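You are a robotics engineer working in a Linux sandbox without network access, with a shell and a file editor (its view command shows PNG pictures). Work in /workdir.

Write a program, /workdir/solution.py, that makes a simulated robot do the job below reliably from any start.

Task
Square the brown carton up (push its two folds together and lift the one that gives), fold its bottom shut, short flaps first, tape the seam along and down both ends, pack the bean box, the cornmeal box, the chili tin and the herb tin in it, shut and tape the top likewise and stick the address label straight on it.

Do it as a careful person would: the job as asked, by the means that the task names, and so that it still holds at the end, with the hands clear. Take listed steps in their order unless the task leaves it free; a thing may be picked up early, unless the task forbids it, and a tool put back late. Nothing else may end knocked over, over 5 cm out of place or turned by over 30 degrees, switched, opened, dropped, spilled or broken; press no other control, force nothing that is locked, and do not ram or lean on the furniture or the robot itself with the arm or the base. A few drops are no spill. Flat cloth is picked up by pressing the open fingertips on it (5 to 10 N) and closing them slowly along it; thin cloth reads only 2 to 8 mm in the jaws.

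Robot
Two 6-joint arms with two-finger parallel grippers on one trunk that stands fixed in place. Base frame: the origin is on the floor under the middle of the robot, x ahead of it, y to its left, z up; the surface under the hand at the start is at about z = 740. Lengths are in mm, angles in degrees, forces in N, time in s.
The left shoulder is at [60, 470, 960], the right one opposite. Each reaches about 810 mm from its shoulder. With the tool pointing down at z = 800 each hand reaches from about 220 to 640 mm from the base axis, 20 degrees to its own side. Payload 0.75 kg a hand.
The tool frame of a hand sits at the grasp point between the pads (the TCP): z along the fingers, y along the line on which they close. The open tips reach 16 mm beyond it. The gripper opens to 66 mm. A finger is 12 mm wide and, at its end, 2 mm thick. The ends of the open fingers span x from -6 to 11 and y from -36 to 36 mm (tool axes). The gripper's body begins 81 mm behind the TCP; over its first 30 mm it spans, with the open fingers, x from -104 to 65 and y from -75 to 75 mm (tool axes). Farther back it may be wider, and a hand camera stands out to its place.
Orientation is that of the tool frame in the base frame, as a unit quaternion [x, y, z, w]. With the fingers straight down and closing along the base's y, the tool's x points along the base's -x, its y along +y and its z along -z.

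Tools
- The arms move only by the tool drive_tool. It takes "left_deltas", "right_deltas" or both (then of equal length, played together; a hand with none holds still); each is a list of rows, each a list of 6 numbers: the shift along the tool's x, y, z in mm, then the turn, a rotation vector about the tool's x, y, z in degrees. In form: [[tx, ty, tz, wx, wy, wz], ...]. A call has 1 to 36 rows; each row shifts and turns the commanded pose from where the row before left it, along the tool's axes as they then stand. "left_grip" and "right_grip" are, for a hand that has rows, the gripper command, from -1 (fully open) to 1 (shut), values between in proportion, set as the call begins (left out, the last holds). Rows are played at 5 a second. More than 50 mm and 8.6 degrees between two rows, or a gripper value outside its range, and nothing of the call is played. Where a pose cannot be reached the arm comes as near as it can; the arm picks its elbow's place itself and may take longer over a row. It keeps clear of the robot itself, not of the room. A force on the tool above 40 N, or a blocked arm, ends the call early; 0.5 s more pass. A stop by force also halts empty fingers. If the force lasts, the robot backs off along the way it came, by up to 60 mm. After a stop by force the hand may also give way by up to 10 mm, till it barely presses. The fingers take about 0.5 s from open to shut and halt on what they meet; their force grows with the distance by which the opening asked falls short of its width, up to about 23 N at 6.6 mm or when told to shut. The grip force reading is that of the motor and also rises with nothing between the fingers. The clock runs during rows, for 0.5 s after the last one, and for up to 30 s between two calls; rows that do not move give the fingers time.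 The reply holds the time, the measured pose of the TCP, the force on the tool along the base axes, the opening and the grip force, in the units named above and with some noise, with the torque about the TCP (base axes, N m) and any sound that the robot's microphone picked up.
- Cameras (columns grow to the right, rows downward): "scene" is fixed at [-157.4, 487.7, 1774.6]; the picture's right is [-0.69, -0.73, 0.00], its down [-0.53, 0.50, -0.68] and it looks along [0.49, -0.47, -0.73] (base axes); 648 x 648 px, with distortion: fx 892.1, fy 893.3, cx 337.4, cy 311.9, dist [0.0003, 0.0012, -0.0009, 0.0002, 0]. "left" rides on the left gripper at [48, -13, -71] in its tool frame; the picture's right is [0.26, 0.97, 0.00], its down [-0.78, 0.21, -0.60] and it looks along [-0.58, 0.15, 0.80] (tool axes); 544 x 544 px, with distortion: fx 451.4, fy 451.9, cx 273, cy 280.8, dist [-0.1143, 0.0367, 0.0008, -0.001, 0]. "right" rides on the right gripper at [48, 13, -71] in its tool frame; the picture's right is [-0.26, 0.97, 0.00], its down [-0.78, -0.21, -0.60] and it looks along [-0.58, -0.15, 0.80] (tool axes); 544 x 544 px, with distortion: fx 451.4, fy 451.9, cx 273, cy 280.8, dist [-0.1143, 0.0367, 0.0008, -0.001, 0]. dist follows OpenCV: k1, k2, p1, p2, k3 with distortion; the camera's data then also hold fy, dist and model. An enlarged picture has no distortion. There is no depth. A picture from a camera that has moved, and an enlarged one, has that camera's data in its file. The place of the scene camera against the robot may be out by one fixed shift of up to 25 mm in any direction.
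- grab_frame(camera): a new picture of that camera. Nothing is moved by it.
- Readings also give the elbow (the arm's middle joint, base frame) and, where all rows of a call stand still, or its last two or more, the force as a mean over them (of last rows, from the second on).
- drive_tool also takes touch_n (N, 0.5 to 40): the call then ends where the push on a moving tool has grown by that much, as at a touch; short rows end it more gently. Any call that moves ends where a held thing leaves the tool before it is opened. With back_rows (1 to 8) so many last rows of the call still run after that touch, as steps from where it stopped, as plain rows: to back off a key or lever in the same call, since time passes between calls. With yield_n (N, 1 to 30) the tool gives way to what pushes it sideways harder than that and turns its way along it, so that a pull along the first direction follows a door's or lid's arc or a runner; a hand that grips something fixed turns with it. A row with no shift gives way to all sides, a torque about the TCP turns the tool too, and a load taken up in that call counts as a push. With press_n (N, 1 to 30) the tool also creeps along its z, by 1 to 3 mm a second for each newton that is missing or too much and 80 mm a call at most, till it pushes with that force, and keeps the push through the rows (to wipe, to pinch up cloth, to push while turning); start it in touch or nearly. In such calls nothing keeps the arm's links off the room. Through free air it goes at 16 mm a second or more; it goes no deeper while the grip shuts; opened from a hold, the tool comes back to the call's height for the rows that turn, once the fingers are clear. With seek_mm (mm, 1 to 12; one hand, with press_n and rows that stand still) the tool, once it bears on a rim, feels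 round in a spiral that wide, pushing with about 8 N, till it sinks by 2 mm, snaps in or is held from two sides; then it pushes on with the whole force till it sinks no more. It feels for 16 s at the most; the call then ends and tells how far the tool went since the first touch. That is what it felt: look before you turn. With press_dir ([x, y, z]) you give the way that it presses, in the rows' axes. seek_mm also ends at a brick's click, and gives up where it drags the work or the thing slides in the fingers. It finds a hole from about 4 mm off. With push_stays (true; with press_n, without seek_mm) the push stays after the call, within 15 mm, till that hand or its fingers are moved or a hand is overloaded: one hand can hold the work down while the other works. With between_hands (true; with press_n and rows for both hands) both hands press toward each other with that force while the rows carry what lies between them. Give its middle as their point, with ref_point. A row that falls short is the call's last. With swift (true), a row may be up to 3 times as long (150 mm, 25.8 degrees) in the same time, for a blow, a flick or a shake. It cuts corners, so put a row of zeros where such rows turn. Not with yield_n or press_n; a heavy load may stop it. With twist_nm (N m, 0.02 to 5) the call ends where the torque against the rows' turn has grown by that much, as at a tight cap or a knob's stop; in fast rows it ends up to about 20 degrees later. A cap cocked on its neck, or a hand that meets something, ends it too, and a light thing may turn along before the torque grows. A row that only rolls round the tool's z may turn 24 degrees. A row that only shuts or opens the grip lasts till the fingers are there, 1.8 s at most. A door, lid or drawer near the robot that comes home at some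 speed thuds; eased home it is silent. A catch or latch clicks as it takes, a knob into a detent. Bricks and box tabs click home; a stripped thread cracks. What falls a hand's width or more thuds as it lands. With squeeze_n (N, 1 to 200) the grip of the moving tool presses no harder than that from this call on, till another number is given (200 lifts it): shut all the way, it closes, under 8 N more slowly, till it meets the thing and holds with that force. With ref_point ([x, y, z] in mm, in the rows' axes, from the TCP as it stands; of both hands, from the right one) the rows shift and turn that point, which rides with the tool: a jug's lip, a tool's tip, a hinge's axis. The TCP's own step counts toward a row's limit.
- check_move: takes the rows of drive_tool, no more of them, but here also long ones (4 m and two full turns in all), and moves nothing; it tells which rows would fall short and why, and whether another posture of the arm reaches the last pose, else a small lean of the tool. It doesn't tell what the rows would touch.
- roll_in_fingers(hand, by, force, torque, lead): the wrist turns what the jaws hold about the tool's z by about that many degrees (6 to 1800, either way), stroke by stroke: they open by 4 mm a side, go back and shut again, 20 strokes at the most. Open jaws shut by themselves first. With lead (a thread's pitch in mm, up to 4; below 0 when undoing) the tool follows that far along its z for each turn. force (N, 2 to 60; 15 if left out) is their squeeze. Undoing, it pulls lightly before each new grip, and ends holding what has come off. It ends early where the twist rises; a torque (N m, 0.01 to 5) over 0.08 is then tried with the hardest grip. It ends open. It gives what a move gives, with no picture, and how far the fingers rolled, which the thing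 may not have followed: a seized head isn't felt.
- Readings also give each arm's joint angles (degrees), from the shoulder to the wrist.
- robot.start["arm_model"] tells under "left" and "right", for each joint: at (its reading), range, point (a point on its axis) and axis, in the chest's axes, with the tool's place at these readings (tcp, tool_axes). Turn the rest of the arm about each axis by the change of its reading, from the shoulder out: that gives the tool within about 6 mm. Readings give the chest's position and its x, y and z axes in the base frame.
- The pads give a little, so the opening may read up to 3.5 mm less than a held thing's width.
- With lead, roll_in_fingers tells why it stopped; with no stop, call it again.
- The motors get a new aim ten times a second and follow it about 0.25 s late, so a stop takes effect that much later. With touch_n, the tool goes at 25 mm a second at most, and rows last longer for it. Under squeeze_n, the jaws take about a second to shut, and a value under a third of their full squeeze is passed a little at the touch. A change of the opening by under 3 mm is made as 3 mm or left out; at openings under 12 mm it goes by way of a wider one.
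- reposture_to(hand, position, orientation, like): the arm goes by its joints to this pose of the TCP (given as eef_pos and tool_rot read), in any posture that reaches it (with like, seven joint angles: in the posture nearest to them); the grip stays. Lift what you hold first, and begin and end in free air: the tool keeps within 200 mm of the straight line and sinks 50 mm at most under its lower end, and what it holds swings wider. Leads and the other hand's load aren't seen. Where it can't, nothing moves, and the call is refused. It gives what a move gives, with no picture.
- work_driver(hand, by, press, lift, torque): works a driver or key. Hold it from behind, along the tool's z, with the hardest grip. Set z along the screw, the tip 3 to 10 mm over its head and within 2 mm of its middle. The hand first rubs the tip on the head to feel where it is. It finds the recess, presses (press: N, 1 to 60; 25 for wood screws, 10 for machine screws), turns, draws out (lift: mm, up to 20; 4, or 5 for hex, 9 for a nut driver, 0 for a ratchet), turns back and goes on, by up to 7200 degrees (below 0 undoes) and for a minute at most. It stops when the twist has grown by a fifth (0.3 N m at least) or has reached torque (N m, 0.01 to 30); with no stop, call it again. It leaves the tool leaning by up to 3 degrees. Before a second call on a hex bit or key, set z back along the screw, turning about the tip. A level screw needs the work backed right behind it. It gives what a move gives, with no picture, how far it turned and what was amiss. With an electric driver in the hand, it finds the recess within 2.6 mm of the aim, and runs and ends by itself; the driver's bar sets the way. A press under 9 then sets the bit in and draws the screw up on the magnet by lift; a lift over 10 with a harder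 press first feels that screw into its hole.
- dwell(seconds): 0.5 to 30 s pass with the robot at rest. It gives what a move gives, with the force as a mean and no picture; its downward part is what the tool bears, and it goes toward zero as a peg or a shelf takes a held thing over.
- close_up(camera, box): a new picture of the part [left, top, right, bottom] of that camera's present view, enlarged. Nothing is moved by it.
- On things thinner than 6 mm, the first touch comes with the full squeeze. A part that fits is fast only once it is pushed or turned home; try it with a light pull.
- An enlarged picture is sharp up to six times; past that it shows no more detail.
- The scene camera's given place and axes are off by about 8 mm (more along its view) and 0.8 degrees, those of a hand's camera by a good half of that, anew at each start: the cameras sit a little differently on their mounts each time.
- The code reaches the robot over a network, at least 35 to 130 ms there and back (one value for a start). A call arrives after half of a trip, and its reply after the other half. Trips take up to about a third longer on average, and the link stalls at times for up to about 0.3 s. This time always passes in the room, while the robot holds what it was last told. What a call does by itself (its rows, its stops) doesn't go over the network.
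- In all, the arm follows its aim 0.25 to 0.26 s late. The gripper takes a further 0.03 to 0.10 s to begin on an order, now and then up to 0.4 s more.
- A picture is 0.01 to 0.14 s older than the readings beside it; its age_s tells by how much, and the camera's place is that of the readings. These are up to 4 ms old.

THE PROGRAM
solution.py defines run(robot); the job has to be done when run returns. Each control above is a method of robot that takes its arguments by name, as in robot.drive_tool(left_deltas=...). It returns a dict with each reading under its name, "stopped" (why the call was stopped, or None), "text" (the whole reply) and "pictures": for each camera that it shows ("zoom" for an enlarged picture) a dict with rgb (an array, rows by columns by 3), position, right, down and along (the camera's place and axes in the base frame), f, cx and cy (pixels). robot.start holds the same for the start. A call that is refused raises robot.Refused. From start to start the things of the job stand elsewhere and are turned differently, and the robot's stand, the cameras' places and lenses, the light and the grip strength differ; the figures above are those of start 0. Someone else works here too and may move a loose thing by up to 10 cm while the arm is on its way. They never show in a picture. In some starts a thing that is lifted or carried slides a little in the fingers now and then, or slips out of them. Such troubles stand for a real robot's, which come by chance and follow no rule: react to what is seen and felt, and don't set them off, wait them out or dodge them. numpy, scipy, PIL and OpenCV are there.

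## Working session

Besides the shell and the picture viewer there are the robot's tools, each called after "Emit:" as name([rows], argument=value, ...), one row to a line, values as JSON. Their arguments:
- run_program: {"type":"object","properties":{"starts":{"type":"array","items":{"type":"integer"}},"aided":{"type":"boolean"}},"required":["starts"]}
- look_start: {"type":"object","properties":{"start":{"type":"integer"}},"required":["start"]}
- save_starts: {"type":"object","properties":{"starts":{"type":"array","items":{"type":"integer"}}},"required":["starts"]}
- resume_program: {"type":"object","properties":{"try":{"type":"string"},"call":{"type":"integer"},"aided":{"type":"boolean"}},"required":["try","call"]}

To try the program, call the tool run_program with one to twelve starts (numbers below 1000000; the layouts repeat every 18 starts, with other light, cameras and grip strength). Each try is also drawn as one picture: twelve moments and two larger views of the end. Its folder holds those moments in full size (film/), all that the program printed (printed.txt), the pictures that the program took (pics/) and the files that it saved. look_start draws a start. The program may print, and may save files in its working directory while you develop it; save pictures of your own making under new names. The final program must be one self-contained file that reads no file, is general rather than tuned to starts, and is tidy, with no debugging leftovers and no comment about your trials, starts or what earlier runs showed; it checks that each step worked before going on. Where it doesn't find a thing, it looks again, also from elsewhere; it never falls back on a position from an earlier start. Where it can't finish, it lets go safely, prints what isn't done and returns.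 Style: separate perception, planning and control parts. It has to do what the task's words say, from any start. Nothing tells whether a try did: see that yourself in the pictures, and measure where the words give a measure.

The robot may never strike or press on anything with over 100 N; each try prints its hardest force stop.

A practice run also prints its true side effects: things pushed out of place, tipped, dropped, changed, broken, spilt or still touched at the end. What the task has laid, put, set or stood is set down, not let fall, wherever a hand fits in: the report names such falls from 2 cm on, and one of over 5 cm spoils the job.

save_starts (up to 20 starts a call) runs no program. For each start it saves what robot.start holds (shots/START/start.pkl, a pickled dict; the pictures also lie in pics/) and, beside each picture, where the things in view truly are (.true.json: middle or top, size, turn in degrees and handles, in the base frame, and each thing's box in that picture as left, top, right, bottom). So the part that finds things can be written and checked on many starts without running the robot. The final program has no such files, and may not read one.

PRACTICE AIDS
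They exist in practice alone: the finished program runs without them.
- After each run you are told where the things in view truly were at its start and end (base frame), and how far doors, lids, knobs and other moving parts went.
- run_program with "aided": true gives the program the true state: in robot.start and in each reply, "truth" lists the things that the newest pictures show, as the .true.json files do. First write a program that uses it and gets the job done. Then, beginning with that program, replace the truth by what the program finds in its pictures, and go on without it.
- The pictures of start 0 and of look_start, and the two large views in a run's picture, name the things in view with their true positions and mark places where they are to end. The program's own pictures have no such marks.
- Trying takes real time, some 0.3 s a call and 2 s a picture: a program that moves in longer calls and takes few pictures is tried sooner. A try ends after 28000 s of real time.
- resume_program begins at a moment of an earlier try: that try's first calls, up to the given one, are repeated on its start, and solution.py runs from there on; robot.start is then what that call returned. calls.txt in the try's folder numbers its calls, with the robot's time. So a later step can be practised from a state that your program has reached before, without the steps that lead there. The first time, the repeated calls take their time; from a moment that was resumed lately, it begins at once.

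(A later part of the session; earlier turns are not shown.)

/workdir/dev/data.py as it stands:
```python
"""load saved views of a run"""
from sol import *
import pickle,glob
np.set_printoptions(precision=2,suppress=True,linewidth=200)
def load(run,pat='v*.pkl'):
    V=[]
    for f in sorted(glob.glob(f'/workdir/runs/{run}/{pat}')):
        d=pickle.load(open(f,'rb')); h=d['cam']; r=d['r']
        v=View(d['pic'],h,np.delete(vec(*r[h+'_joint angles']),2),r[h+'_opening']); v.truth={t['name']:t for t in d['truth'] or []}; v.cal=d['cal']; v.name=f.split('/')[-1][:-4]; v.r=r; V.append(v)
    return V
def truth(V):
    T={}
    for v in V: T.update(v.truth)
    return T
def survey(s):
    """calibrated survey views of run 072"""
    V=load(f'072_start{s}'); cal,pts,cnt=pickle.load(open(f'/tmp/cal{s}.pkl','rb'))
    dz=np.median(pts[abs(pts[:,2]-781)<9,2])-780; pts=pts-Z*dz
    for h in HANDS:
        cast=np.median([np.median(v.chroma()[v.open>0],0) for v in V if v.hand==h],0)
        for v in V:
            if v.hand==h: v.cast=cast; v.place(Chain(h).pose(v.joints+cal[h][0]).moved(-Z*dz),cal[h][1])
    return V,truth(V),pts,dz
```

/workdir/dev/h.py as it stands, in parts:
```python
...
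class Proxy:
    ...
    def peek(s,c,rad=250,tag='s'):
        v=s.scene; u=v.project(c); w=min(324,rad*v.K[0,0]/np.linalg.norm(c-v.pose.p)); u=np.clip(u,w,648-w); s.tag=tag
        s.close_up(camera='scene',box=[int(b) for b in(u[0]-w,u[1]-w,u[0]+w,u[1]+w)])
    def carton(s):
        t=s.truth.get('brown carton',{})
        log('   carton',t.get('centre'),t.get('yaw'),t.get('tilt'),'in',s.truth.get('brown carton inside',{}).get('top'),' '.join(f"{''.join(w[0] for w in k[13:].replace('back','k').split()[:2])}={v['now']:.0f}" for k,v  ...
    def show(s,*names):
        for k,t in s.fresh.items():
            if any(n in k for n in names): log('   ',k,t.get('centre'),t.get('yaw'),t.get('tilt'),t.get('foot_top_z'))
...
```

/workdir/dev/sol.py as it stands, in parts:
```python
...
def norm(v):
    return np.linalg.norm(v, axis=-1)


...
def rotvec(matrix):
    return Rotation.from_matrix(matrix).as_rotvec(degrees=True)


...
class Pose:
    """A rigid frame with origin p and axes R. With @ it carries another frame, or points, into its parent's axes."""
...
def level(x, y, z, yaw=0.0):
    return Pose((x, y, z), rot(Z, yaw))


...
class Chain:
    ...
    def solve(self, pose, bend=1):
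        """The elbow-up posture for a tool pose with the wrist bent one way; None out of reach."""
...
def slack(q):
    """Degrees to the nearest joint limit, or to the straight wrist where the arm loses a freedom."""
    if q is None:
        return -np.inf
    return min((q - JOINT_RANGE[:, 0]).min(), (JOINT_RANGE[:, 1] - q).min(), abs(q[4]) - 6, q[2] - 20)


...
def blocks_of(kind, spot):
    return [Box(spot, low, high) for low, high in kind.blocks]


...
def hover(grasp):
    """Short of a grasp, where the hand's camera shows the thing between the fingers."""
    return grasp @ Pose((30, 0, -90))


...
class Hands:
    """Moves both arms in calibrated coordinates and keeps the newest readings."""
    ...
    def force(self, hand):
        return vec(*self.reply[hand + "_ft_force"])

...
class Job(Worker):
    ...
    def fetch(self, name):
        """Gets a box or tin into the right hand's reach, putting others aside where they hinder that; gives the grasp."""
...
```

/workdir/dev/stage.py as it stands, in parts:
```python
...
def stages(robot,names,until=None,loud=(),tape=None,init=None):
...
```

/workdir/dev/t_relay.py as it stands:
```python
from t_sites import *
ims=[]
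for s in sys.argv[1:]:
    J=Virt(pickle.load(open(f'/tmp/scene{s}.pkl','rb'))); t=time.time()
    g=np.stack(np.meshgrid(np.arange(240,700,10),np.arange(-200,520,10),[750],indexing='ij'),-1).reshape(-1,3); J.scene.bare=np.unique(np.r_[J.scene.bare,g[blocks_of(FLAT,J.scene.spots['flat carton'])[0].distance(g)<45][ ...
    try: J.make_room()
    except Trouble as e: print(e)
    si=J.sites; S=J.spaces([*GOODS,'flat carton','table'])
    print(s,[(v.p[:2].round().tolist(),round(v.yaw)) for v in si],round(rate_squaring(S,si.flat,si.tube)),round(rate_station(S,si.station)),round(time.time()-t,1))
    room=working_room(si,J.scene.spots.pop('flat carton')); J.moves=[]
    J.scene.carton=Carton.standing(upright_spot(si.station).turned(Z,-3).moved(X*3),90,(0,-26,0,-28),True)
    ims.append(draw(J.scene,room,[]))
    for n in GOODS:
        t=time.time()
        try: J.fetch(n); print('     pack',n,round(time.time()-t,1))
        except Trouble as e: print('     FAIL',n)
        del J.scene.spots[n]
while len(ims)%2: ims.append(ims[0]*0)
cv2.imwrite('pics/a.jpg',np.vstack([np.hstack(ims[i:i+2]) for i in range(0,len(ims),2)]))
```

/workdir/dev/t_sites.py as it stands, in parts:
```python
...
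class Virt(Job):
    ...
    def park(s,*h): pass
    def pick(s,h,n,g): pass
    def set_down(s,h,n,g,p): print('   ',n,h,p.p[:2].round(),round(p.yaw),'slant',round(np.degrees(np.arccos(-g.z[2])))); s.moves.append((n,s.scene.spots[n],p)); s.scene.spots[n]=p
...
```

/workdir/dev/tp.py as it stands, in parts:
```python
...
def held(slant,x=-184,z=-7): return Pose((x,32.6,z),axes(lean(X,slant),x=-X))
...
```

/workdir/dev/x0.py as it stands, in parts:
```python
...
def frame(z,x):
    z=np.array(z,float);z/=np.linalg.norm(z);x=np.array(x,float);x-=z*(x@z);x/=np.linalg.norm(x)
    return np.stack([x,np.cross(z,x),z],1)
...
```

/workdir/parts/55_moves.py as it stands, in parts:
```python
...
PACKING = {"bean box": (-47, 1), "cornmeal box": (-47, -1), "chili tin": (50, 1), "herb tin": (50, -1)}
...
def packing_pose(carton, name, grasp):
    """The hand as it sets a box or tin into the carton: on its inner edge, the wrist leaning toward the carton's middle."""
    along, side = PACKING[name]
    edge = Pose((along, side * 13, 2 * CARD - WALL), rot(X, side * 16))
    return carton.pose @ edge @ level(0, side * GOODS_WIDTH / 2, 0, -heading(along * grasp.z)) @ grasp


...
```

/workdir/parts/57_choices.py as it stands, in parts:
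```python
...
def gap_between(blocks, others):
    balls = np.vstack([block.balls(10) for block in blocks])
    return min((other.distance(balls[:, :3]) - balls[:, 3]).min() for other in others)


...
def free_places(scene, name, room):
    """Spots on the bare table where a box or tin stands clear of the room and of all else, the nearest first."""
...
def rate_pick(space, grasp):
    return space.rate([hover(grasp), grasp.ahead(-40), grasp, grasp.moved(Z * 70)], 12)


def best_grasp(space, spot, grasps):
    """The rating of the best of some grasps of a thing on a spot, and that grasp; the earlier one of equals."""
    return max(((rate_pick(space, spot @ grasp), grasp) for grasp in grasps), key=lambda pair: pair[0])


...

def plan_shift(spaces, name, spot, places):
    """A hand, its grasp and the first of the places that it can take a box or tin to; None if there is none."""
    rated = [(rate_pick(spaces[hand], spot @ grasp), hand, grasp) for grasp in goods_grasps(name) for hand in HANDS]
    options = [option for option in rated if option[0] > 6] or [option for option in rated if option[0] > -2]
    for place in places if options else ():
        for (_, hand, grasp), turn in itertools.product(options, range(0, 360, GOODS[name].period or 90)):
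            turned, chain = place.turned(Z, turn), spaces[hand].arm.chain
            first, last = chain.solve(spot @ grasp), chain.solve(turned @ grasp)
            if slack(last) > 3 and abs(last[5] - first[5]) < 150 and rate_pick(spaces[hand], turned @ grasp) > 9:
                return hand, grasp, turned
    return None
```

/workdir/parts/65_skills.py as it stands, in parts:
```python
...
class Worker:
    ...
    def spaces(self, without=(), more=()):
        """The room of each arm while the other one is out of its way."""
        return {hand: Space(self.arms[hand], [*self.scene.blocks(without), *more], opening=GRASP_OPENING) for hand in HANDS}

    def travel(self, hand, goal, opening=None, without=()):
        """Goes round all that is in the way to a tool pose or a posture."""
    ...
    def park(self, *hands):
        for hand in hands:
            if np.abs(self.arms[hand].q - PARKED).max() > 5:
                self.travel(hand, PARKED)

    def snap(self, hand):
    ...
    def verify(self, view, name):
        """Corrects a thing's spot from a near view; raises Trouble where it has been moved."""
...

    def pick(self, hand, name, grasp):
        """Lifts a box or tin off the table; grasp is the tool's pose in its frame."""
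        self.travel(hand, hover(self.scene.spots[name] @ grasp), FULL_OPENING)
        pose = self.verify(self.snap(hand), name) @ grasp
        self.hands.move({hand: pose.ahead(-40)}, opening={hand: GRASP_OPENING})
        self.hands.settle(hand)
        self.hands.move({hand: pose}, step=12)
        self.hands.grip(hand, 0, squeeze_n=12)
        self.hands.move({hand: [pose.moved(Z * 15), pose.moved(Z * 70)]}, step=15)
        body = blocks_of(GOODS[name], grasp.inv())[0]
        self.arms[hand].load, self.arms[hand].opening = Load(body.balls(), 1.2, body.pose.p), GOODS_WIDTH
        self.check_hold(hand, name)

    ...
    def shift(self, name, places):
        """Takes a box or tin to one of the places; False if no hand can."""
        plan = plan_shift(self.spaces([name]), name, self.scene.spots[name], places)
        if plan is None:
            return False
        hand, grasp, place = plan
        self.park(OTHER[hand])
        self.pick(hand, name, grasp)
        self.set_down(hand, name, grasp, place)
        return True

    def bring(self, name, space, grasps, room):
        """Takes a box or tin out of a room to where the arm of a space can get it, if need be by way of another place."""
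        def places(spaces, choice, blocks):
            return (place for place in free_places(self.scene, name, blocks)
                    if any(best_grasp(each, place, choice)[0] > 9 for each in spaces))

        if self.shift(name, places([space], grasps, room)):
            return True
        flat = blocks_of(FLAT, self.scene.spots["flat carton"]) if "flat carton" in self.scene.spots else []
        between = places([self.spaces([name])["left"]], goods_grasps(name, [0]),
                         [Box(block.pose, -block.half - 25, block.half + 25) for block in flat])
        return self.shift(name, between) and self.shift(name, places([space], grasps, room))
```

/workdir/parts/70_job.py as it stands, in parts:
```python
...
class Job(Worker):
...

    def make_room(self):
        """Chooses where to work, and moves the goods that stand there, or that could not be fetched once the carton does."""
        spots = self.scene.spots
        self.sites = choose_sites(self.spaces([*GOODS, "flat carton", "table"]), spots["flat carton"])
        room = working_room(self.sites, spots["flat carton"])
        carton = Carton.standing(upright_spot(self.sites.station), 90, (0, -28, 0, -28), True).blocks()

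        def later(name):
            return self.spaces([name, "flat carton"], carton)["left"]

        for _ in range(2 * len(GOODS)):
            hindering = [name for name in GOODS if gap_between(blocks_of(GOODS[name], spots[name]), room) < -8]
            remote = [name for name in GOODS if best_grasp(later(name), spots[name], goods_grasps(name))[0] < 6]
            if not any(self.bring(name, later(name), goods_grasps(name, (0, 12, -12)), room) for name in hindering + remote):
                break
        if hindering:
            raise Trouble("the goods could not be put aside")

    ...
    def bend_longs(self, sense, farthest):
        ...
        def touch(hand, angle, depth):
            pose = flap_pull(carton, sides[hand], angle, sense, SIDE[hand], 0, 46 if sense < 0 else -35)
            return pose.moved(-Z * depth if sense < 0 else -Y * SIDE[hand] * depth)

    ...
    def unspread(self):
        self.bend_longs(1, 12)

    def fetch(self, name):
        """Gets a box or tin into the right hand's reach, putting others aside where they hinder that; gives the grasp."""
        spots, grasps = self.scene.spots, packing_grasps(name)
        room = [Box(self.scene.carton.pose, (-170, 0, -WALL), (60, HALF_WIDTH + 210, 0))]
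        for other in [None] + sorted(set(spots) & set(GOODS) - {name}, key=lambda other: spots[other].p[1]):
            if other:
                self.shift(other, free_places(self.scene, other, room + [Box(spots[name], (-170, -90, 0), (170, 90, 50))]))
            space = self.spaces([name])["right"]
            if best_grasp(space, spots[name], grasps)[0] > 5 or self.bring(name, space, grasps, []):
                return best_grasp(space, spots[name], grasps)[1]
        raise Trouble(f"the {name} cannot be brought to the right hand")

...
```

```bash
cd /workdir; python3 - <<'E'
p='parts/57_choices.py'; s=open(p).read()
a=s.index('def plan_shift(')
s=s[:a]+'''def ways_to_take(spaces, name, spot):
    """The roomiest ways to lift a box or tin, as hand, skew and grasp. A box rights itself in a hand that comes a little skew."""
    def rate(skews):
        return [(rate_pick(spaces[hand], spot @ skew @ grasp), hand, skew, grasp)
                for skew in skews for grasp in goods_grasps(name) for hand in HANDS]

    rated = rate([Pose()])
    if GOODS[name].period and max(entry[0] for entry in rated) <= 6:
        rated += rate([Pose().turned(X, tilt, Z * GOODS_HEIGHT / 2).turned(Z, twist) for tilt in (0, 10, -10) for twist in (0, 12, -12)][1:])
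    least = max(min(max(entry[0] for entry in rated) - 3, 6), -2)
    return [entry[1:] for entry in rated if entry[0] > least]


def plan_shift(spaces, name, spot, places):
    """A way to lift a box or tin and the first of the places that it can be taken to; None if there is none."""
    ways = ways_to_take(spaces, name, spot)
    for place in places if ways else ():
        for (hand, skew, grasp), turn in itertools.product(ways, range(0, 360, GOODS[name].period or 90)):
            turned, chain = place.turned(Z, turn), spaces[hand].arm.chain
            first, last = chain.solve(spot @ skew @ grasp), chain.solve(turned @ grasp)
            if slack(last) > 3 and abs(last[5] - first[5]) < 150 and rate_pick(spaces[hand], turned @ grasp) > 9:
                return hand, skew, grasp, turned
    return None
'''
open(p,'w').write(s)
p='parts/65_skills.py'; s=open(p).read()
s=s.replace('''    def pick(self, hand, name, grasp):
        """Lifts a box or tin off the table; grasp is the tool's pose in its frame."""
        self.travel(hand, hover(self.scene.spots[name] @ grasp), FULL_OPENING)
        pose = self.verify(self.snap(hand), name) @ grasp
''','''    def pick(self, hand, name, grasp, skew=BASE):
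        """Lifts a box or tin off the table; grasp is the tool's pose in its frame once it is held."""
        self.travel(hand, hover(self.scene.spots[name] @ skew @ grasp), FULL_OPENING)
        pose = self.verify(self.snap(hand), name) @ skew @ grasp
''')
s=s.replace('''        hand, grasp, place = plan
        self.park(OTHER[hand])
        self.pick(hand, name, grasp)''','''        hand, skew, grasp, place = plan
        self.park(OTHER[hand])
        self.pick(hand, name, grasp, skew)''')
s=s.replace('''        flat = blocks_of(FLAT, self.scene.spots["flat carton"]) if "flat carton" in self.scene.spots else []
        between = places([self.spaces([name])["left"]], goods_grasps(name, [0]),
                         [Box(block.pose, -block.half - 25, block.half + 25) for block in flat])
        return self.shift(name, between) and self.shift(name, places([space], grasps, room))
''','''        left, plumb = self.spaces([name])["left"], goods_grasps(name, [0])
        flat = blocks_of(FLAT, self.scene.spots["flat carton"]) if "flat carton" in self.scene.spots else []
        return (best_grasp(left, self.scene.spots[name], plumb)[0] <= 6
                and self.shift(name, places(left, plumb, [Box(block.pose, -block.half - 25, block.half + 25) for block in flat]))
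                and self.shift(name, places(space, grasps, room)))
''')
s=s.replace('''        def places(spaces, choice, blocks):
            return (place for place in free_places(self.scene, name, blocks)
                    if any(best_grasp(each, place, choice)[0] > 9 for each in spaces))

        if self.shift(name, places([space], grasps, room)):''','''        def places(arm_space, choice, blocks):
            return (place for place in free_places(self.scene, name, blocks) if best_grasp(arm_space, place, choice)[0] > 9)

        if self.shift(name, places(space, grasps, room)):''')
open(p,'w').write(s)
p='parts/70_job.py'; s=open(p).read()
a=s.index('        room = [Box(self.scene.carton.pose, (-170'); b=s.index('            space = self.spaces([name])["right"]')
s=s[:a]+'''        room = [Box(self.scene.carton.pose, (-170, 0, -WALL), (60, HALF_WIDTH + 210, 0)), Box(spots[name], (-170, -90, 0), (170, 90, 50))]
        others = [other for other in GOODS if other != name and other in spots and self.stands_in(other, room)]
        for other in [None, *others]:
            if other:
                self.shift(other, free_places(self.scene, other, room))
'''+s[b:]
s=s.replace("if gap_between(blocks_of(GOODS[name], spots[name]), room) < -8]","if self.stands_in(name, room)]")
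s=s.replace('''    def make_room(self):''','''    def stands_in(self, name, room):
        return gap_between(blocks_of(GOODS[name], self.scene.spots[name]), room) < -8

    def make_room(self):''')
open(p,'w').write(s)
p='dev/t_sites.py'; s=open(p).read()
s=s.replace("def pick(s,h,n,g): pass","def pick(s,h,n,g,k=BASE):\n        if k.gap(BASE)[1]>1: print('    skew',rotvec(k.R).round())")
open(p,'w').write(s)
E
./build; ./py dev/t_relay.py 11 5 7 12 9 13
```

```text
    bean box left [380. 260.] 0 slant 0
    chili tin left [290. 110.] 0 slant 0
    skew [  0.   0. -12.]
    cornmeal box left [530.  50.] -30 slant 24
11 [([374.0, -108.0], 0), ([374.0, -200.0], 0), ([380.0, -155.0], -8)] 17 22 2.9
    bean box left [370.  50.] 30 slant 0
     pack bean box 0.6
    cornmeal box left [430.  50.] 0 slant 12
     pack cornmeal box 0.7
     pack chili tin 0.0
    herb tin left [360. 140.] 0 slant 0
     pack herb tin 0.2
    bean box right [320. -60.] 30 slant 0
    bean box left [590. 170.] 180 slant 12
    chili tin left [310. 110.] 0 slant 0
    herb tin left [400. 120.] 0 slant 0
    cornmeal box right [430.  10.] 90 slant 24
    cornmeal box left [560. 280.] 90 slant 0
5 [([385.0, -150.0], 0), ([385.0, -220.0], 0), ([380.0, -155.0], -8)] 11 13 9.5
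    bean box left [320.  20.] 180 slant 24
     pack bean box 0.7
    chili tin left [520. 480.] 0 slant 0
    cornmeal box left [290.  90.] 90 slant 0
     pack cornmeal box 2.1
    chili tin left [310. 130.] 0 slant 0
     pack chili tin 0.3
     pack herb tin 0.0
    bean box left [330. 130.] 30 slant 0
    herb tin left [550. 270.] 0 slant 0
    skew [10.  1. 12.]
    cornmeal box left [610. 350.] -30 slant 48
7 [([400.0, -120.0], 0), ([400.0, -200.0], 0), ([380.0, -155.0], -8)] 20 22 2.6
     pack bean box 0.0
    cornmeal box left [430.  50.] 0 slant 0
     pack cornmeal box 0.6
    chili tin left [400. 120.] 0 slant 0
     pack chili tin 0.2
    herb tin left [400. 120.] 0 slant 0
     pack herb tin 0.3
    bean box left [290. 170.] 90 slant 12
    skew [10.  1. 12.]
    cornmeal box left [600. 160.] 0 slant 24
    chili tin left [530. 250.] 0 slant 0
12 [([400.0, -175.0], -8), ([397.0, -200.0], -8), ([390.0, -165.0], -8)] 12 8 2.6
    bean box left [290.  30.] 90 slant 12
     pack bean box 0.7
    cornmeal box left [340.   0.] -30 slant 24
     pack cornmeal box 0.7
    chili tin left [290. 170.] 0 slant 0
     pack chili tin 0.4
    herb tin left [340.   0.] 0 slant 24
     pack herb tin 0.5
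    bean box left [310. 150.] 0 slant 0
    cornmeal box left [520. 200.] 60 slant 12
9 [([385.0, -120.0], 0), ([385.0, -200.0], 0), ([380.0, -155.0], -8)] 12 16 2.3
    bean box left [380.  20.] -30 slant 24
     pack bean box 0.6
    cornmeal box left [380.  20.] -30 slant 24
     pack cornmeal box 0.8
     pack chili tin 0.0
    herb tin left [430.  90.] 0 slant 0
     pack herb tin 0.2
    cornmeal box left [480. 100.] 0 slant 0
13 [([369.0, -58.0], -1), ([367.0, -200.0], -1), ([380.0, -145.0], -8)] 17 16 1.7
    bean box left [310.  90.] 0 slant 0
     pack bean box 0.7
    cornmeal box left [400.  60.] 0 slant 0
     pack cornmeal box 0.7
    chili tin left [290. 170.] 0 slant 0
     pack chili tin 0.2
    herb tin left [320. 160.] 0 slant 0
     pack herb tin 0.2
```

```bash
cd /workdir
cat > dev/exp.py <<'E'
from tp import *
NAMES=['near','put_gun_back','flip','spread','pack_all','fold_shorts','unspread','fold_longs','tape','label']
def run(robot):
    def init(P,J):
        J.sites=J.sites._replace(station=level(380,-155,TABLE,-8))
        g=Hands.grip
        def grip(s,h,w,**k):
            K=J.scene.carton; c=s.pose(h).p
            def see(): P.peek(c+Z*20,170); P.show(*[n for n in GOODS if n in P.fresh and norm(vec(*P.fresh[n]['centre'])-c)<70])
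            if w==58: see()
            r=g(s,h,w,**k); log('  grip',h,w,r,c.round(),s.force(h).round()); see()
            return r
        Hands.grip=grip
    stages(robot,NAMES,'tape',init=init)
E
```

```text
(no output)
```

Emit:
resume_program(try="091_start9", call=342, aided=true)

```text
start 9: the program ran to its end; ended at 989 s after 186 calls; force stops 0; side effects: parcel back top is still touched; parcel front top is still touched; picture: runs/093_start9/film.png
truly, at the start (base frame, mm): brown carton middle [389.0, -235.0, 742.0], turned -118.0 degrees; bean box middle [282.0, -37.0, 760.0], turned -14.0 degrees; brown carton inside top [350.0, -214.0, 818.0], turned -118.0 degrees; cornmeal box middle [427.0, -15.0, 760.0], turned 56.0 degrees; chili tin middle [262.0, 57.0, 760.0], turned 108.0 degrees; herb tin middle [442.0, 104.0, 760.0], turned -178.0 degrees; address label middle [570.0, 36.0, 815.0], turned -102.0 degrees; brown carton left bottom flap middle [331.0, -164.0, 748.0], turned to 0.0 degrees (shut 90.0, open 0.0); brown carton front bottom flap middle [311.0, -193.0, 742.0], turned to 0.0 degrees (shut 90.0, open 0.0); brown carton left wall middle [406.0, -204.0, 748.0], turned to 2.0 degrees (shut 90.0, open 0.0); brown carton back bottom flap middle [240.0, -325.0, 751.0], turned to 0.0 degrees (shut 90.0, open 0.0); brown carton back wall middle [318.0, -367.0, 751.0], turned to 178.0 degrees (shut 90.0, open 0.0); brown carton right bottom flap middle [227.0, -358.0, 744.0], turned to -0.0 degrees (shut 90.0, open 0.0); brown carton left top flap middle [481.0, -244.0, 748.0], turned to 0.0 degrees (shut 90.0, open 0.0); brown carton front top flap middle [468.0, -277.0, 742.0], turned to 0.0 degrees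 (shut 90.0, open 0.0); brown carton right wall middle [302.0, -398.0, 744.0], turned to 2.0 degrees (shut 90.0, open 0.0)
truly, at the end (base frame, mm): brown carton middle [409.0, -82.0, 792.0], turned -3.0 degrees; chili tin middle [458.0, -126.0, 767.0], turned -78.0 degrees; herb tin middle [461.0, -200.0, 767.0], turned 144.0 degrees; address label middle [570.0, 36.0, 815.0], turned -102.0 degrees; brown carton front top flap middle [409.0, -73.0, 880.0], turned to -13.4 degrees (shut 90.0, open 0.0); brown carton back top flap middle [407.0, -250.0, 879.0], turned to -21.5 degrees (shut 90.0, open 0.0); brown carton back wall middle [408.0, -236.0, 792.0], turned to 92.4 degrees (shut 90.0, open 0.0); brown carton left top flap middle [334.0, -154.0, 847.0], turned to 78.2 degrees (shut 90.0, open 0.0); brown carton right top flap middle [483.0, -164.0, 847.0], turned to 78.2 degrees (shut 90.0, open 0.0); brown carton front bottom flap middle [407.0, -120.0, 742.0], turned to 90.2 degrees (shut 90.0, open 0.0); brown carton back bottom flap middle [409.0, -198.0, 742.0], turned to 90.2 degrees (shut 90.0, open 0.0); brown carton left wall middle [297.0, -154.0, 792.0], turned to 87.6 degrees (shut 90.0, open 0.0); brown carton right wall middle [520.0, -165.0, 792.0], turned to 87.6 degrees (shut 90.0, open 0.0); label feeder middle [595.0, 30.0, 777.0], turned -102.0 degrees; leaflet middle [700.0, -344.0, 873.0], turned -95.0 degrees; red tape gun middle [417.0, -579.0, 769.0], turned -6.0 degrees
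truly, parts that move: brown carton left bottom flap turns from 90 (shut) to 0 (open) degrees: 0 at the start, 0 to 90.2 on the way, 89.9 at the end; brown carton front bottom flap turns from 90 (shut) to 0 (open) degrees: 0 at the start, 0 to 90.4 on the way, 90.2 at the end; brown carton left wall turns from 90 (shut) to 0 (open) degrees: 2 at the start, 2 to 87.6 on the way, 87.6 at the end; brown carton back bottom flap turns from 90 (shut) to 0 (open) degrees: 0 at the start, 0 to 90.3 on the way, 90.2 at the end; brown carton back wall turns from 90 (shut) to 0 (open) degrees: 178 at the start, 92.4 to 178 on the way, 92.4 at the end; brown carton right bottom flap turns from 90 (shut) to 0 (open) degrees: -0 at the start, -0 to 90.4 on the way, 89.9 at the end; brown carton left top flap turns from 90 (shut) to 0 (open) degrees: 0 at the start, 0 to 131.9 on the way, 78.2 at the end; brown carton front top flap turns from 90 (shut) to 0 (open) degrees: 0 at the start, -53.3 to 2.1 on the way, -13.4 at the end
```

```bash
cd /workdir; N=90 W=170 ./last 6 260 'v*_s.jpg'
```

```text
/workdir/runs/093_start9
resumed (np.float64(1.5000000000000178), '/workdir/runs/091_start9/ck_0342_flip.pkl')
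   fit [371.6 -95.6  -6.   87.9  90.6  93.   88.2  91.8] +- [ 0.5  0.4  0.4  0.7 11.9  4.1 11.7  4.3] 0.71
   fit [ 411.5 -158.4   -3.3   93.8   -0.7    1.2    0.4   -0.2] +- [0.6 0.7 0.3 0.5 0.9 0.6 0.8 0.6] 0.85
   carton [412.0, -82.0, 792.0] -3.0 90 in [407.0, -159.0, 748.0] kb=90 kt=-1 kw=92 fb=90 ft=1 lb=90 lt=0 lw=88 rb=90 rt=0 rw=88
   est [ 411.5 -158.4  842.8] yaw -3.3 corner 93.8 [-0.7  1.2  0.4 -0.2]
== CK 365 before spread t=676.9
   fit [ 409.6 -157.1   -3.    92.8   -0.5  -24.6    0.9  -28.9] +- [0.8 0.5 0.3 0.6 0.8 0.8 0.8 0.8] 0.79
   carton [410.0, -81.0, 792.0] -3.0 90 in [406.0, -158.0, 748.0] kb=90 kt=-29 kw=92 fb=90 ft=-25 lb=90 lt=0 lw=88 rb=90 rt=0 rw=88
   est [ 409.6 -157.1  842.8] yaw -3.0 corner 92.8 [ -0.5 -24.6   0.9 -28.9]
== CK 375 before pack_all t=696.7
  grip left 0 49.4 [342. 182. 779.] [-0.  0.  4.]
    bean box [339.0, 184.0, 760.0] 0.0 0 [740.0, 780.0]
  grip left 62.0 62.4 [362. 142. 778.] [ 0. -2.  2.]
    bean box [360.0, 143.0, 760.0] 60.0 0 [740.0, 780.0]
  grip right 0 49.3 [359. 138. 778.] [-3. -6.  1.]
    bean box [360.0, 143.0, 760.0] 60.0 0 [740.0, 780.0]
    bean box [361.0, -123.0, 780.0] 177.0 17 [754.0, 807.0]
  grip right 58 58.2 [ 371. -128.  800.] [-1. -2.  1.]
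    bean box [361.0, -117.0, 767.0] 177.0 0 [747.0, 787.0]
  grip left 0 49.3 [517. 203. 775.] [0. 1. 3.]
    cornmeal box [514.0, 203.0, 760.0] 60.0 0 [740.0, 780.0]
  grip left 62.0 62.4 [412. 111. 785.] [-1.  1.  1.]
    cornmeal box [409.0, 110.0, 760.0] 60.0 0 [740.0, 780.0]
  grip right 0 49.3 [409. 103. 777.] [-1. -2.  1.]
    cornmeal box [411.0, 111.0, 760.0] 60.0 0 [740.0, 781.0]
    cornmeal box [354.0, -188.0, 779.0] 177.0 16 [753.0, 805.0]
  grip right 58 58.2 [ 367. -182.  797.] [-0.  0.  1.]
    cornmeal box [353.0, -191.0, 767.0] 178.0 0 [747.0, 787.0]
  grip right 0 49.1 [270.  59. 781.] [-1. -3.  2.]
    chili tin [262.0, 56.0, 760.0] 108.0 0 [740.0, 780.0]
    chili tin [459.0, -130.0, 783.0] -75.0 17 [754.0, 811.0]
  grip right 58 58.2 [ 458. -134.  800.] [0. 2. 2.]
    chili tin [459.0, -125.0, 767.0] -79.0 0 [747.0, 787.0]
  grip left 0 49.1 [610. 170. 775.] [-1. -0.  0.]
    herb tin [609.0, 171.0, 760.0] -178.0 0 [740.0, 780.0]
  grip left 62.0 62.2 [430.  87. 776.] [-2.  1.  1.]
    herb tin [427.0, 88.0, 760.0] -178.0 0 [740.0, 780.0]
  grip right 0 48.9 [425.  85. 780.] [-2. -2.  1.]
    herb tin [428.0, 89.0, 760.0] -178.0 0 [740.0, 780.0]
    chili tin [459.0, -125.0, 767.0] -79.0 0 [747.0, 787.0]
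    herb tin [463.0, -193.0, 780.0] 150.0 16 [752.0, 809.0]
  grip right 58 58.0 [ 459. -185.  800.] [-0.  1.  1.]
    chili tin [459.0, -125.0, 767.0] -79.0 0 [747.0, 787.0]
    herb tin [462.0, -200.0, 767.0] 144.0 0 [747.0, 787.0]
   carton [410.0, -81.0, 792.0] -3.0 90 in [406.0, -158.0, 748.0] kb=90 kt=-29 kw=92 fb=90 ft=-25 lb=90 lt=0 lw=88 rb=90 rt=0 rw=88
   est [ 409.6 -157.1  842.8] yaw -3.0 corner 92.8 [ -0.5 -24.6   0.9 -28.9]
== CK 499 before fold_shorts t=899.0
   fit [ 412.1 -157.4   -3.2   93.2    1.5  -25.    -1.3  -28.1] +- [0.6 0.5 0.3 0.6 0.7 0.8 1.3 0.7] 0.87
   fit [ 410.7 -157.3   -3.2   92.9   78.4  -25.4    0.5  -28.8] +- [ 0.4  0.5  0.3  0.5 12.   0.8  0.8  0.9] 0.75
   fit [ 410.3 -158.1   -3.1   93.1   77.8  -25.9   79.1  -28.3] +- [ 0.4  0.6  0.3  0.5 11.7  0.8 11.4  1. ] 0.81
   carton [409.0, -82.0, 792.0] -3.0 90 in [405.0, -159.0, 748.0] kb=90 kt=-29 kw=92 fb=90 ft=-25 lb=90 lt=78 lw=88 rb=90 rt=78 rw=88
   est [ 410.3 -158.1  842.8] yaw -3.1 corner 93.1 [ 77.8 -25.9  79.1 -28.3]
== CK 523 before unspread t=970.3
  OOR 527 row 8 (row 8: joint 6 at its end (1 is at the shoulder); short by 7.0 mm and 1.0 degrees)
TROUBLE unspread right hand out of reach, approached as far as the arm can ['unspread:1887', 'bend_longs:1877', 'move:1280', 'play:1301']
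   carton [409.0, -82.0, 792.0] -3.0 90 in [405.0, -159.0, 748.0] kb=90 kt=-22 kw=92 fb=90 ft=-13 lb=90 lt=78 lw=88 rb=90 rt=78 rw=88
   est [ 410.3 -158.1  842.8] yaw -3.1 corner 93.1 [ 77.8 -25.9  79.1 -28.3]
```

```bash
cd /workdir
python3 - <<'E'
p='parts/70_job.py'; s=open(p).read()
s=s.replace("angle, sense, SIDE[hand], 0,","angle, sense, -sense * SIDE[hand], 0,")
open(p,'w').write(s)
p='parts/55_moves.py'; s=open(p).read()
s=s.replace("side * 13, 2 * CARD - WALL)","side * 13, 2 - WALL)")
open(p,'w').write(s)
E
./build; cat > dev/exp.py <<'E'
from tp import *
NAMES=['near','put_gun_back','flip','spread','pack_all','fold_shorts','unspread','fold_longs','tape','label']
def run(robot):
    stages(robot,NAMES,None,loud=('unspread','label'),tape=False)
E
```

```text
(no output)
```

Emit:
resume_program(try="093_start9", call=523, aided=true)

```text
start 9: the program ran to its end; ended at 1257 s after 156 calls; force stops 0; side effects: none; picture: runs/094_start9/film.png
truly, at the start (base frame, mm): brown carton middle [389.0, -235.0, 742.0], turned -118.0 degrees; bean box middle [282.0, -37.0, 760.0], turned -14.0 degrees; brown carton inside top [350.0, -214.0, 818.0], turned -118.0 degrees; cornmeal box middle [427.0, -15.0, 760.0], turned 56.0 degrees; chili tin middle [262.0, 57.0, 760.0], turned 108.0 degrees; herb tin middle [442.0, 104.0, 760.0], turned -178.0 degrees; address label middle [570.0, 36.0, 815.0], turned -102.0 degrees; brown carton left bottom flap middle [331.0, -164.0, 748.0], turned to 0.0 degrees (shut 90.0, open 0.0); brown carton front bottom flap middle [311.0, -193.0, 742.0], turned to 0.0 degrees (shut 90.0, open 0.0); brown carton left wall middle [406.0, -204.0, 748.0], turned to 2.0 degrees (shut 90.0, open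 0.0); brown carton back bottom flap middle [240.0, -325.0, 751.0], turned to 0.0 degrees (shut 90.0, open 0.0); brown carton back wall middle [318.0, -367.0, 751.0], turned to 178.0 degrees (shut 90.0, open 0.0); brown carton right bottom flap middle [227.0, -358.0, 744.0], turned to -0.0 degrees (shut 90.0, open 0.0); brown carton left top flap middle [481.0, -244.0, 748.0], turned to 0.0 degrees (shut 90.0, open 0.0); brown carton front top flap middle [468.0, -277.0, 742.0], turned to 0.0 degrees (shut 90.0, open 0.0); brown carton right wall middle [302.0, -398.0, 744.0], turned to 2.0 degrees (shut 90.0, open 0.0)
truly, at the end (base frame, mm): brown carton middle [420.0, -83.0, 792.0], turned -4.0 degrees; address label middle [570.0, 36.0, 815.0], turned -102.0 degrees; brown carton back top flap middle [413.0, -198.0, 843.0], turned to 90.3 degrees (shut 90.0, open 0.0); brown carton right top flap middle [488.0, -165.0, 839.0], turned to 90.0 degrees (shut 90.0, open 0.0); brown carton front top flap middle [417.0, -121.0, 843.0], turned to 90.3 degrees (shut 90.0, open 0.0); brown carton back wall middle [410.0, -236.0, 792.0], turned to 90.6 degrees (shut 90.0, open 0.0); brown carton right wall middle [526.0, -168.0, 792.0], turned to 89.4 degrees (shut 90.0, open 0.0); brown carton left top flap middle [341.0, -153.0, 839.0], turned to 90.0 degrees (shut 90.0, open 0.0); brown carton left wall middle [303.0, -151.0, 792.0], turned to 89.4 degrees (shut 90.0, open 0.0); brown carton back bottom flap middle [413.0, -198.0, 742.0], turned to 90.0 degrees (shut 90.0, open 0.0); leaflet middle [700.0, -344.0, 873.0], turned -95.0 degrees; label feeder middle [596.0, 30.0, 777.0], turned -102.0 degrees; wooden tray middle [347.0, 340.0, 752.0], turned -90.0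 degrees; red tape gun middle [406.0, -577.0, 769.0], turned -2.0 degrees
truly, parts that move: brown carton left bottom flap turns from 90 (shut) to 0 (open) degrees: 0 at the start, 0 to 90.2 on the way, 89.7 at the end; brown carton front bottom flap turns from 90 (shut) to 0 (open) degrees: 0 at the start, 0 to 90.3 on the way, 90 at the end; brown carton left wall turns from 90 (shut) to 0 (open) degrees: 2 at the start, 2 to 89.4 on the way, 89.4 at the end; brown carton back bottom flap turns from 90 (shut) to 0 (open) degrees: 0 at the start, 0 to 90.3 on the way, 90 at the end; brown carton back wall turns from 90 (shut) to 0 (open) degrees: 178 at the start, 90.6 to 178 on the way, 90.6 at the end; brown carton right bottom flap turns from 90 (shut) to 0 (open) degrees: -0 at the start, -0 to 90.2 on the way, 89.7 at the end; brown carton left top flap turns from 90 (shut) to 0 (open) degrees: 0 at the start, 0 to 131 on the way, 90 at the end; brown carton front top flap turns from 90 (shut) to 0 (open) degrees: 0 at the start, -0.1 to 90.4 on the way, 90.3 at the end
```

```bash
cd /workdir; N=90 W=200 ./last 6 260 'v*_s.jpg'
```

```text
/workdir/runs/094_start9
resumed (np.float64(2.4999999999999574), '/workdir/runs/093_start9/ck_0523_unspread.pkl')
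#524 l [414 -12 894] e [-1.  -3.  -3.3] F [-4  4  0] op 42.0 q [45 38 71 32 50 25] 
#525 r [ 412 -310  901] e [1.9 0.3 5.1] F [1 1 2] op 0.0 q [  7   9 117  43  54 -16] 
#526 l [430 -84 902] e [17.5 12.2 -2.3] F [-6 14  0] op 0.0 q [49 54 38 24 62 40] 
#526 r [ 423 -238  905] e [ 10.2 -17.1   1.2] F [ -4 -10   4] op 0.0 q [ 18  12 111  42  49  -3] 
#527 l [415 -47 949] e [  1.   -3.2 -12. ] F [ 1  0 -3] op 0.0 q [48 42 52 27 62 36] 
#527 r [ 414 -273  963] e [ 2.5 -0.1  1.6] F [ 1  0 -2] op 0.0 q [ 13   4 109  39  60  -2] 
#528 l [ 290   56 1001] e [ 2.8 -6.  -3.5] F [ 3 -2  0] op 65.9 q [56  6 97 12 50 -9] 
#530 r [ 460 -196 1077] e [ 2.5 -1.   2.3] F [-5 -2 -2] op 65.7 q [20 20 65 36 90 98] 
   fit [ 417.2 -158.6   -3.3   89.2   77.6    0.5   78.6   -0.6] +- [ 0.5  0.6  0.3  0.7 12.   0.6 11.7  0.6] 0.82
   carton [420.0, -83.0, 792.0] -3.0 90 in [415.0, -160.0, 748.0] kb=90 kt=-1 kw=91 fb=90 ft=-0 lb=90 lt=78 lw=89 rb=90 rt=78 rw=89
   est [ 417.2 -158.6  842.8] yaw -3.3 corner 89.2 [77.6  0.5 78.6 -0.6]
== CK 533 before fold_longs t=992.0
   fit [ 417.5 -157.9   -4.8   91.2   88.    67.7   87.5   83.7] +- [ 0.6  0.4  0.4  0.6 12.   3.7 11.9  5.2] 0.84
   fit [ 417.  -157.2   -4.6   90.4   90.1   92.    90.    91.5] +- [ 0.5  0.5  0.4  0.6 11.9  3.2 11.6  2.4] 0.92
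   carton [420.0, -82.0, 792.0] -5.0 90 in [414.0, -159.0, 748.0] kb=90 kt=90 kw=91 fb=90 ft=90 lb=90 lt=90 lw=89 rb=90 rt=90 rw=89
   est [ 417.  -157.2  842.8] yaw -4.6 corner 90.4 [90.1 92.  90.  91.5]
== CK 557 before tape t=1052.5
  at -43 slant 35 rock -12 tcp [-189   35  -12] roller [125   2 -52] tilt -4 yaw 1 e [ 1  3 -9] Mz -1.06 F [ 6  0 -8] 23.8 snap [ 414 -159]
  at -8 slant 35 rock -13 tcp [-188   35  -13] roller [126   3 -11] tilt -4 yaw 1 e [ 1  5 -9] Mz -0.80 F [ 4  1 -8] 23.8 snap, [ 414 -159]
  roll 0 (-6.8, 0) -48R(-2) -43(0) -38R(0) -33(0) -28R(1) -23(1) -18(1) -13R(1) -8(1) -3(1) 2(1) 7R(6) 12(7)
  at 88 slant 35 rock -3 tcp [-188   34  -12] roller [101  17  14] tilt -4 yaw 3 e [3 3 1] Mz -0.41 F [ 4  3 10] 21.6 [ 414 -159]
  at 52 slant 33 rock -3 tcp [-188   33  -12] roller [65  5 13] tilt -2 yaw 2 e [ 5 -3 -2] Mz -0.36 F [5 0 9] 21.7 [ 414 -159]
  at -50 slant 33 rock -4 tcp [-188   33  -12] roller [-37   5  13] tilt -2 yaw 3 e [ 5 -2 -1] Mz -0.38 F [4 1 8] 21.7 [ 414 -159]
  roll 4 (0, -13) 88(-2) 88(-1) 88(-1) 82(1) 76R(1) 70(1) 64(2) 58(2) 52R(2) 46(2) 40(3) 34R(2) 28(1) 22R(2) 16(2) 10(1) 4(1) -2R(1) -8(1) -14(1) -20R(1) -26(1) -32(1) -38R(1) -44(1) -50(1) -56R(0) -6
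  at -8 slant 30 rock 10 tcp [-187   30  -13] roller [-126    8  -13] tilt -1 yaw -1 e [0 1 0] Mz 0.87 F [-7  2  0] 22.5 [ 414 -160]
  at -43 slant 28 rock 10 tcp [-187   32  -14] roller [-126    2  -47] tilt -1 yaw -2 e [-1  2  2] Mz 0.56 F [-8 -1  3] 22.5 [ 414 -160]
  roll 2 (6.8, -0.5) -6R(-2) -8(-2) -13(-1) -18R(-1) -23(-1) -28(-1) -33(-1) -38R(-1) -43(-1)
   carton [420.0, -83.0, 792.0] -4.0 90 in [414.0, -159.0, 748.0] kb=90 kt=90 kw=91 fb=90 ft=90 lb=90 lt=91 lw=89 rb=90 rt=91 rw=89
   est [ 417.  -157.2  842.8] yaw -4.6 corner 90.4 [90.1 92.  90.  91.5]
== CK 651 before label t=1183.2
#652 l [ 300   59 1005] e [ 6.5 -4.2  0.5] F [ 2 -3  1] op 65.7 q [ 55   6  96  13  51 -11] 
#654 r [ 454 -182 1070] e [-1.2  1.6 -7.3] F [-4 -4 -3] op 65.8 q [  38   14   70   -6   79 -154] 
   fit [ 416.6 -158.3   -4.4   90.    90.3   82.    90.1   95.3] +- [ 0.5  0.3  0.3  0.6 12.   2.8 11.7  7.6] 0.86
#656 l [510  64 996] e [ 1.1 -3.5 -0.7] F [-4  3 -1] op 65.7 q [36 27 71 24 47 95] 
#658 r [ 468 -294  937] e [-2.6  2.3 -2.6] F [0 0 1] op 0.0 q [ 11  20  89  27  73 -81] 
#659 l [471  57 845] e [ 4.1 -2.9 -0.3] F [1 0 1] op 17.8 q [  51   34  102 -121   20   55] 
#660 l [465  59 837] e [-1.5 -1.3 -7.5] F [ 3 -3 -3] op 17.8 q [  51   34  103 -120   19   54] 
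#661 l [466  60 844] e [-0.6 -0.8 -0.5] F [ 2 -3 -3] op 17.8 q [  51   33  103 -120   19   54] 
#662 l [515  48 833] e [ 1.2 -2.6  7.9] F [-4  3  2] op 15.0 q [  47   40   92 -119   15   49] 
#663 l [515  48 832] e [ 1.8 -1.9  7.4] F [-3  2  2] op 0.0 q [  47   40   92 -119   15   49] 
#664 l [479  57 997] e [ 2.1 -1.   1.7] F [ 0  0 -2] op 0.0 q [ 49  18  93 -50  20 -19] 
#665 l [ 390 -125 1000] e [ 0.6 -1.  11.1] F [-3  7 -1] op 0.0 q [ 71  46  45 -48  55 -13] 
#666 l [ 390 -125  992] e [ 0.6 -0.4  3.3] F [0 1 0] op 0.0 q [ 71  46  46 -49  54 -12] 
#667 l [ 388 -125  987] e [-1.4 -0.6 -1.7] F [ 0 -2  1] op 0.0 q [ 71  46  46 -49  54 -12] 
#668 l [ 366 -121  870] e [2.3 1.5 2.7] F [1 0 1] op 0.0 q [ 73  51  61 -62  45   9] 
#669 r [ 444 -136  865] e [-6.5 -0.9 -5. ] F [-5 -3 -1] op 0.0 q [ 31  32  83  28  59 -66] 
#670 r [ 445 -135  861] e [-5.5  0.1  0.5] F [-3 -5 16] op 0.0 q [ 31  33  84  29  59 -67] 
#671 l [ 366 -121  867] e [1.4 1.8 0.1] F [0 0 1] op 9.9 q [ 73  51  61 -63  45   9] 
#672 l [ 337 -119  861] e [ 0.9  1.  -6.8] F [ 1 -7 -2] op 9.9 q [ 76  50  64 -64  47  13] 
#673 l [298 -15 917] e [ 2.2  2.4 -6.9] F [ 1 -4 -1] op 9.9 q [ 78  25  99 -73  45  27] 
#674 r [ 384 -131  863] e [-81.8   4.7  -8.9] F [ 4  3 -2] op 0.0 q [ 36  24  97  30  52 -65] 
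#675 r [ 459 -139  862] e [-6.5 -2.8 -9.7] F [-3 -1 -2] op 0.0 q [ 30  34  80  27  61 -66] 
#676 r [ 459 -139  862] e [-6.9 -2.7 -9.6] F [-1  0 -2] op 0.0 q [ 30  34  80  28  62 -66] 
#677 r [ 463 -197  929] e [ -2.9  -0.7 -10.7] F [4 3 0] op 0.0 q [ 23  25  82  27  70 -69] 
   carton [420.0, -83.0, 792.0] -4.0 90 in [414.0, -159.0, 748.0] kb=90 kt=90 kw=91 fb=90 ft=90 lb=90 lt=90 lw=89 rb=90 rt=90 rw=89
   est [ 416.6 -158.3  842.8] yaw -4.4 corner 90.0 [90.3 82.  90.1 95.3]
== CK 679 before end t=1256.8
```

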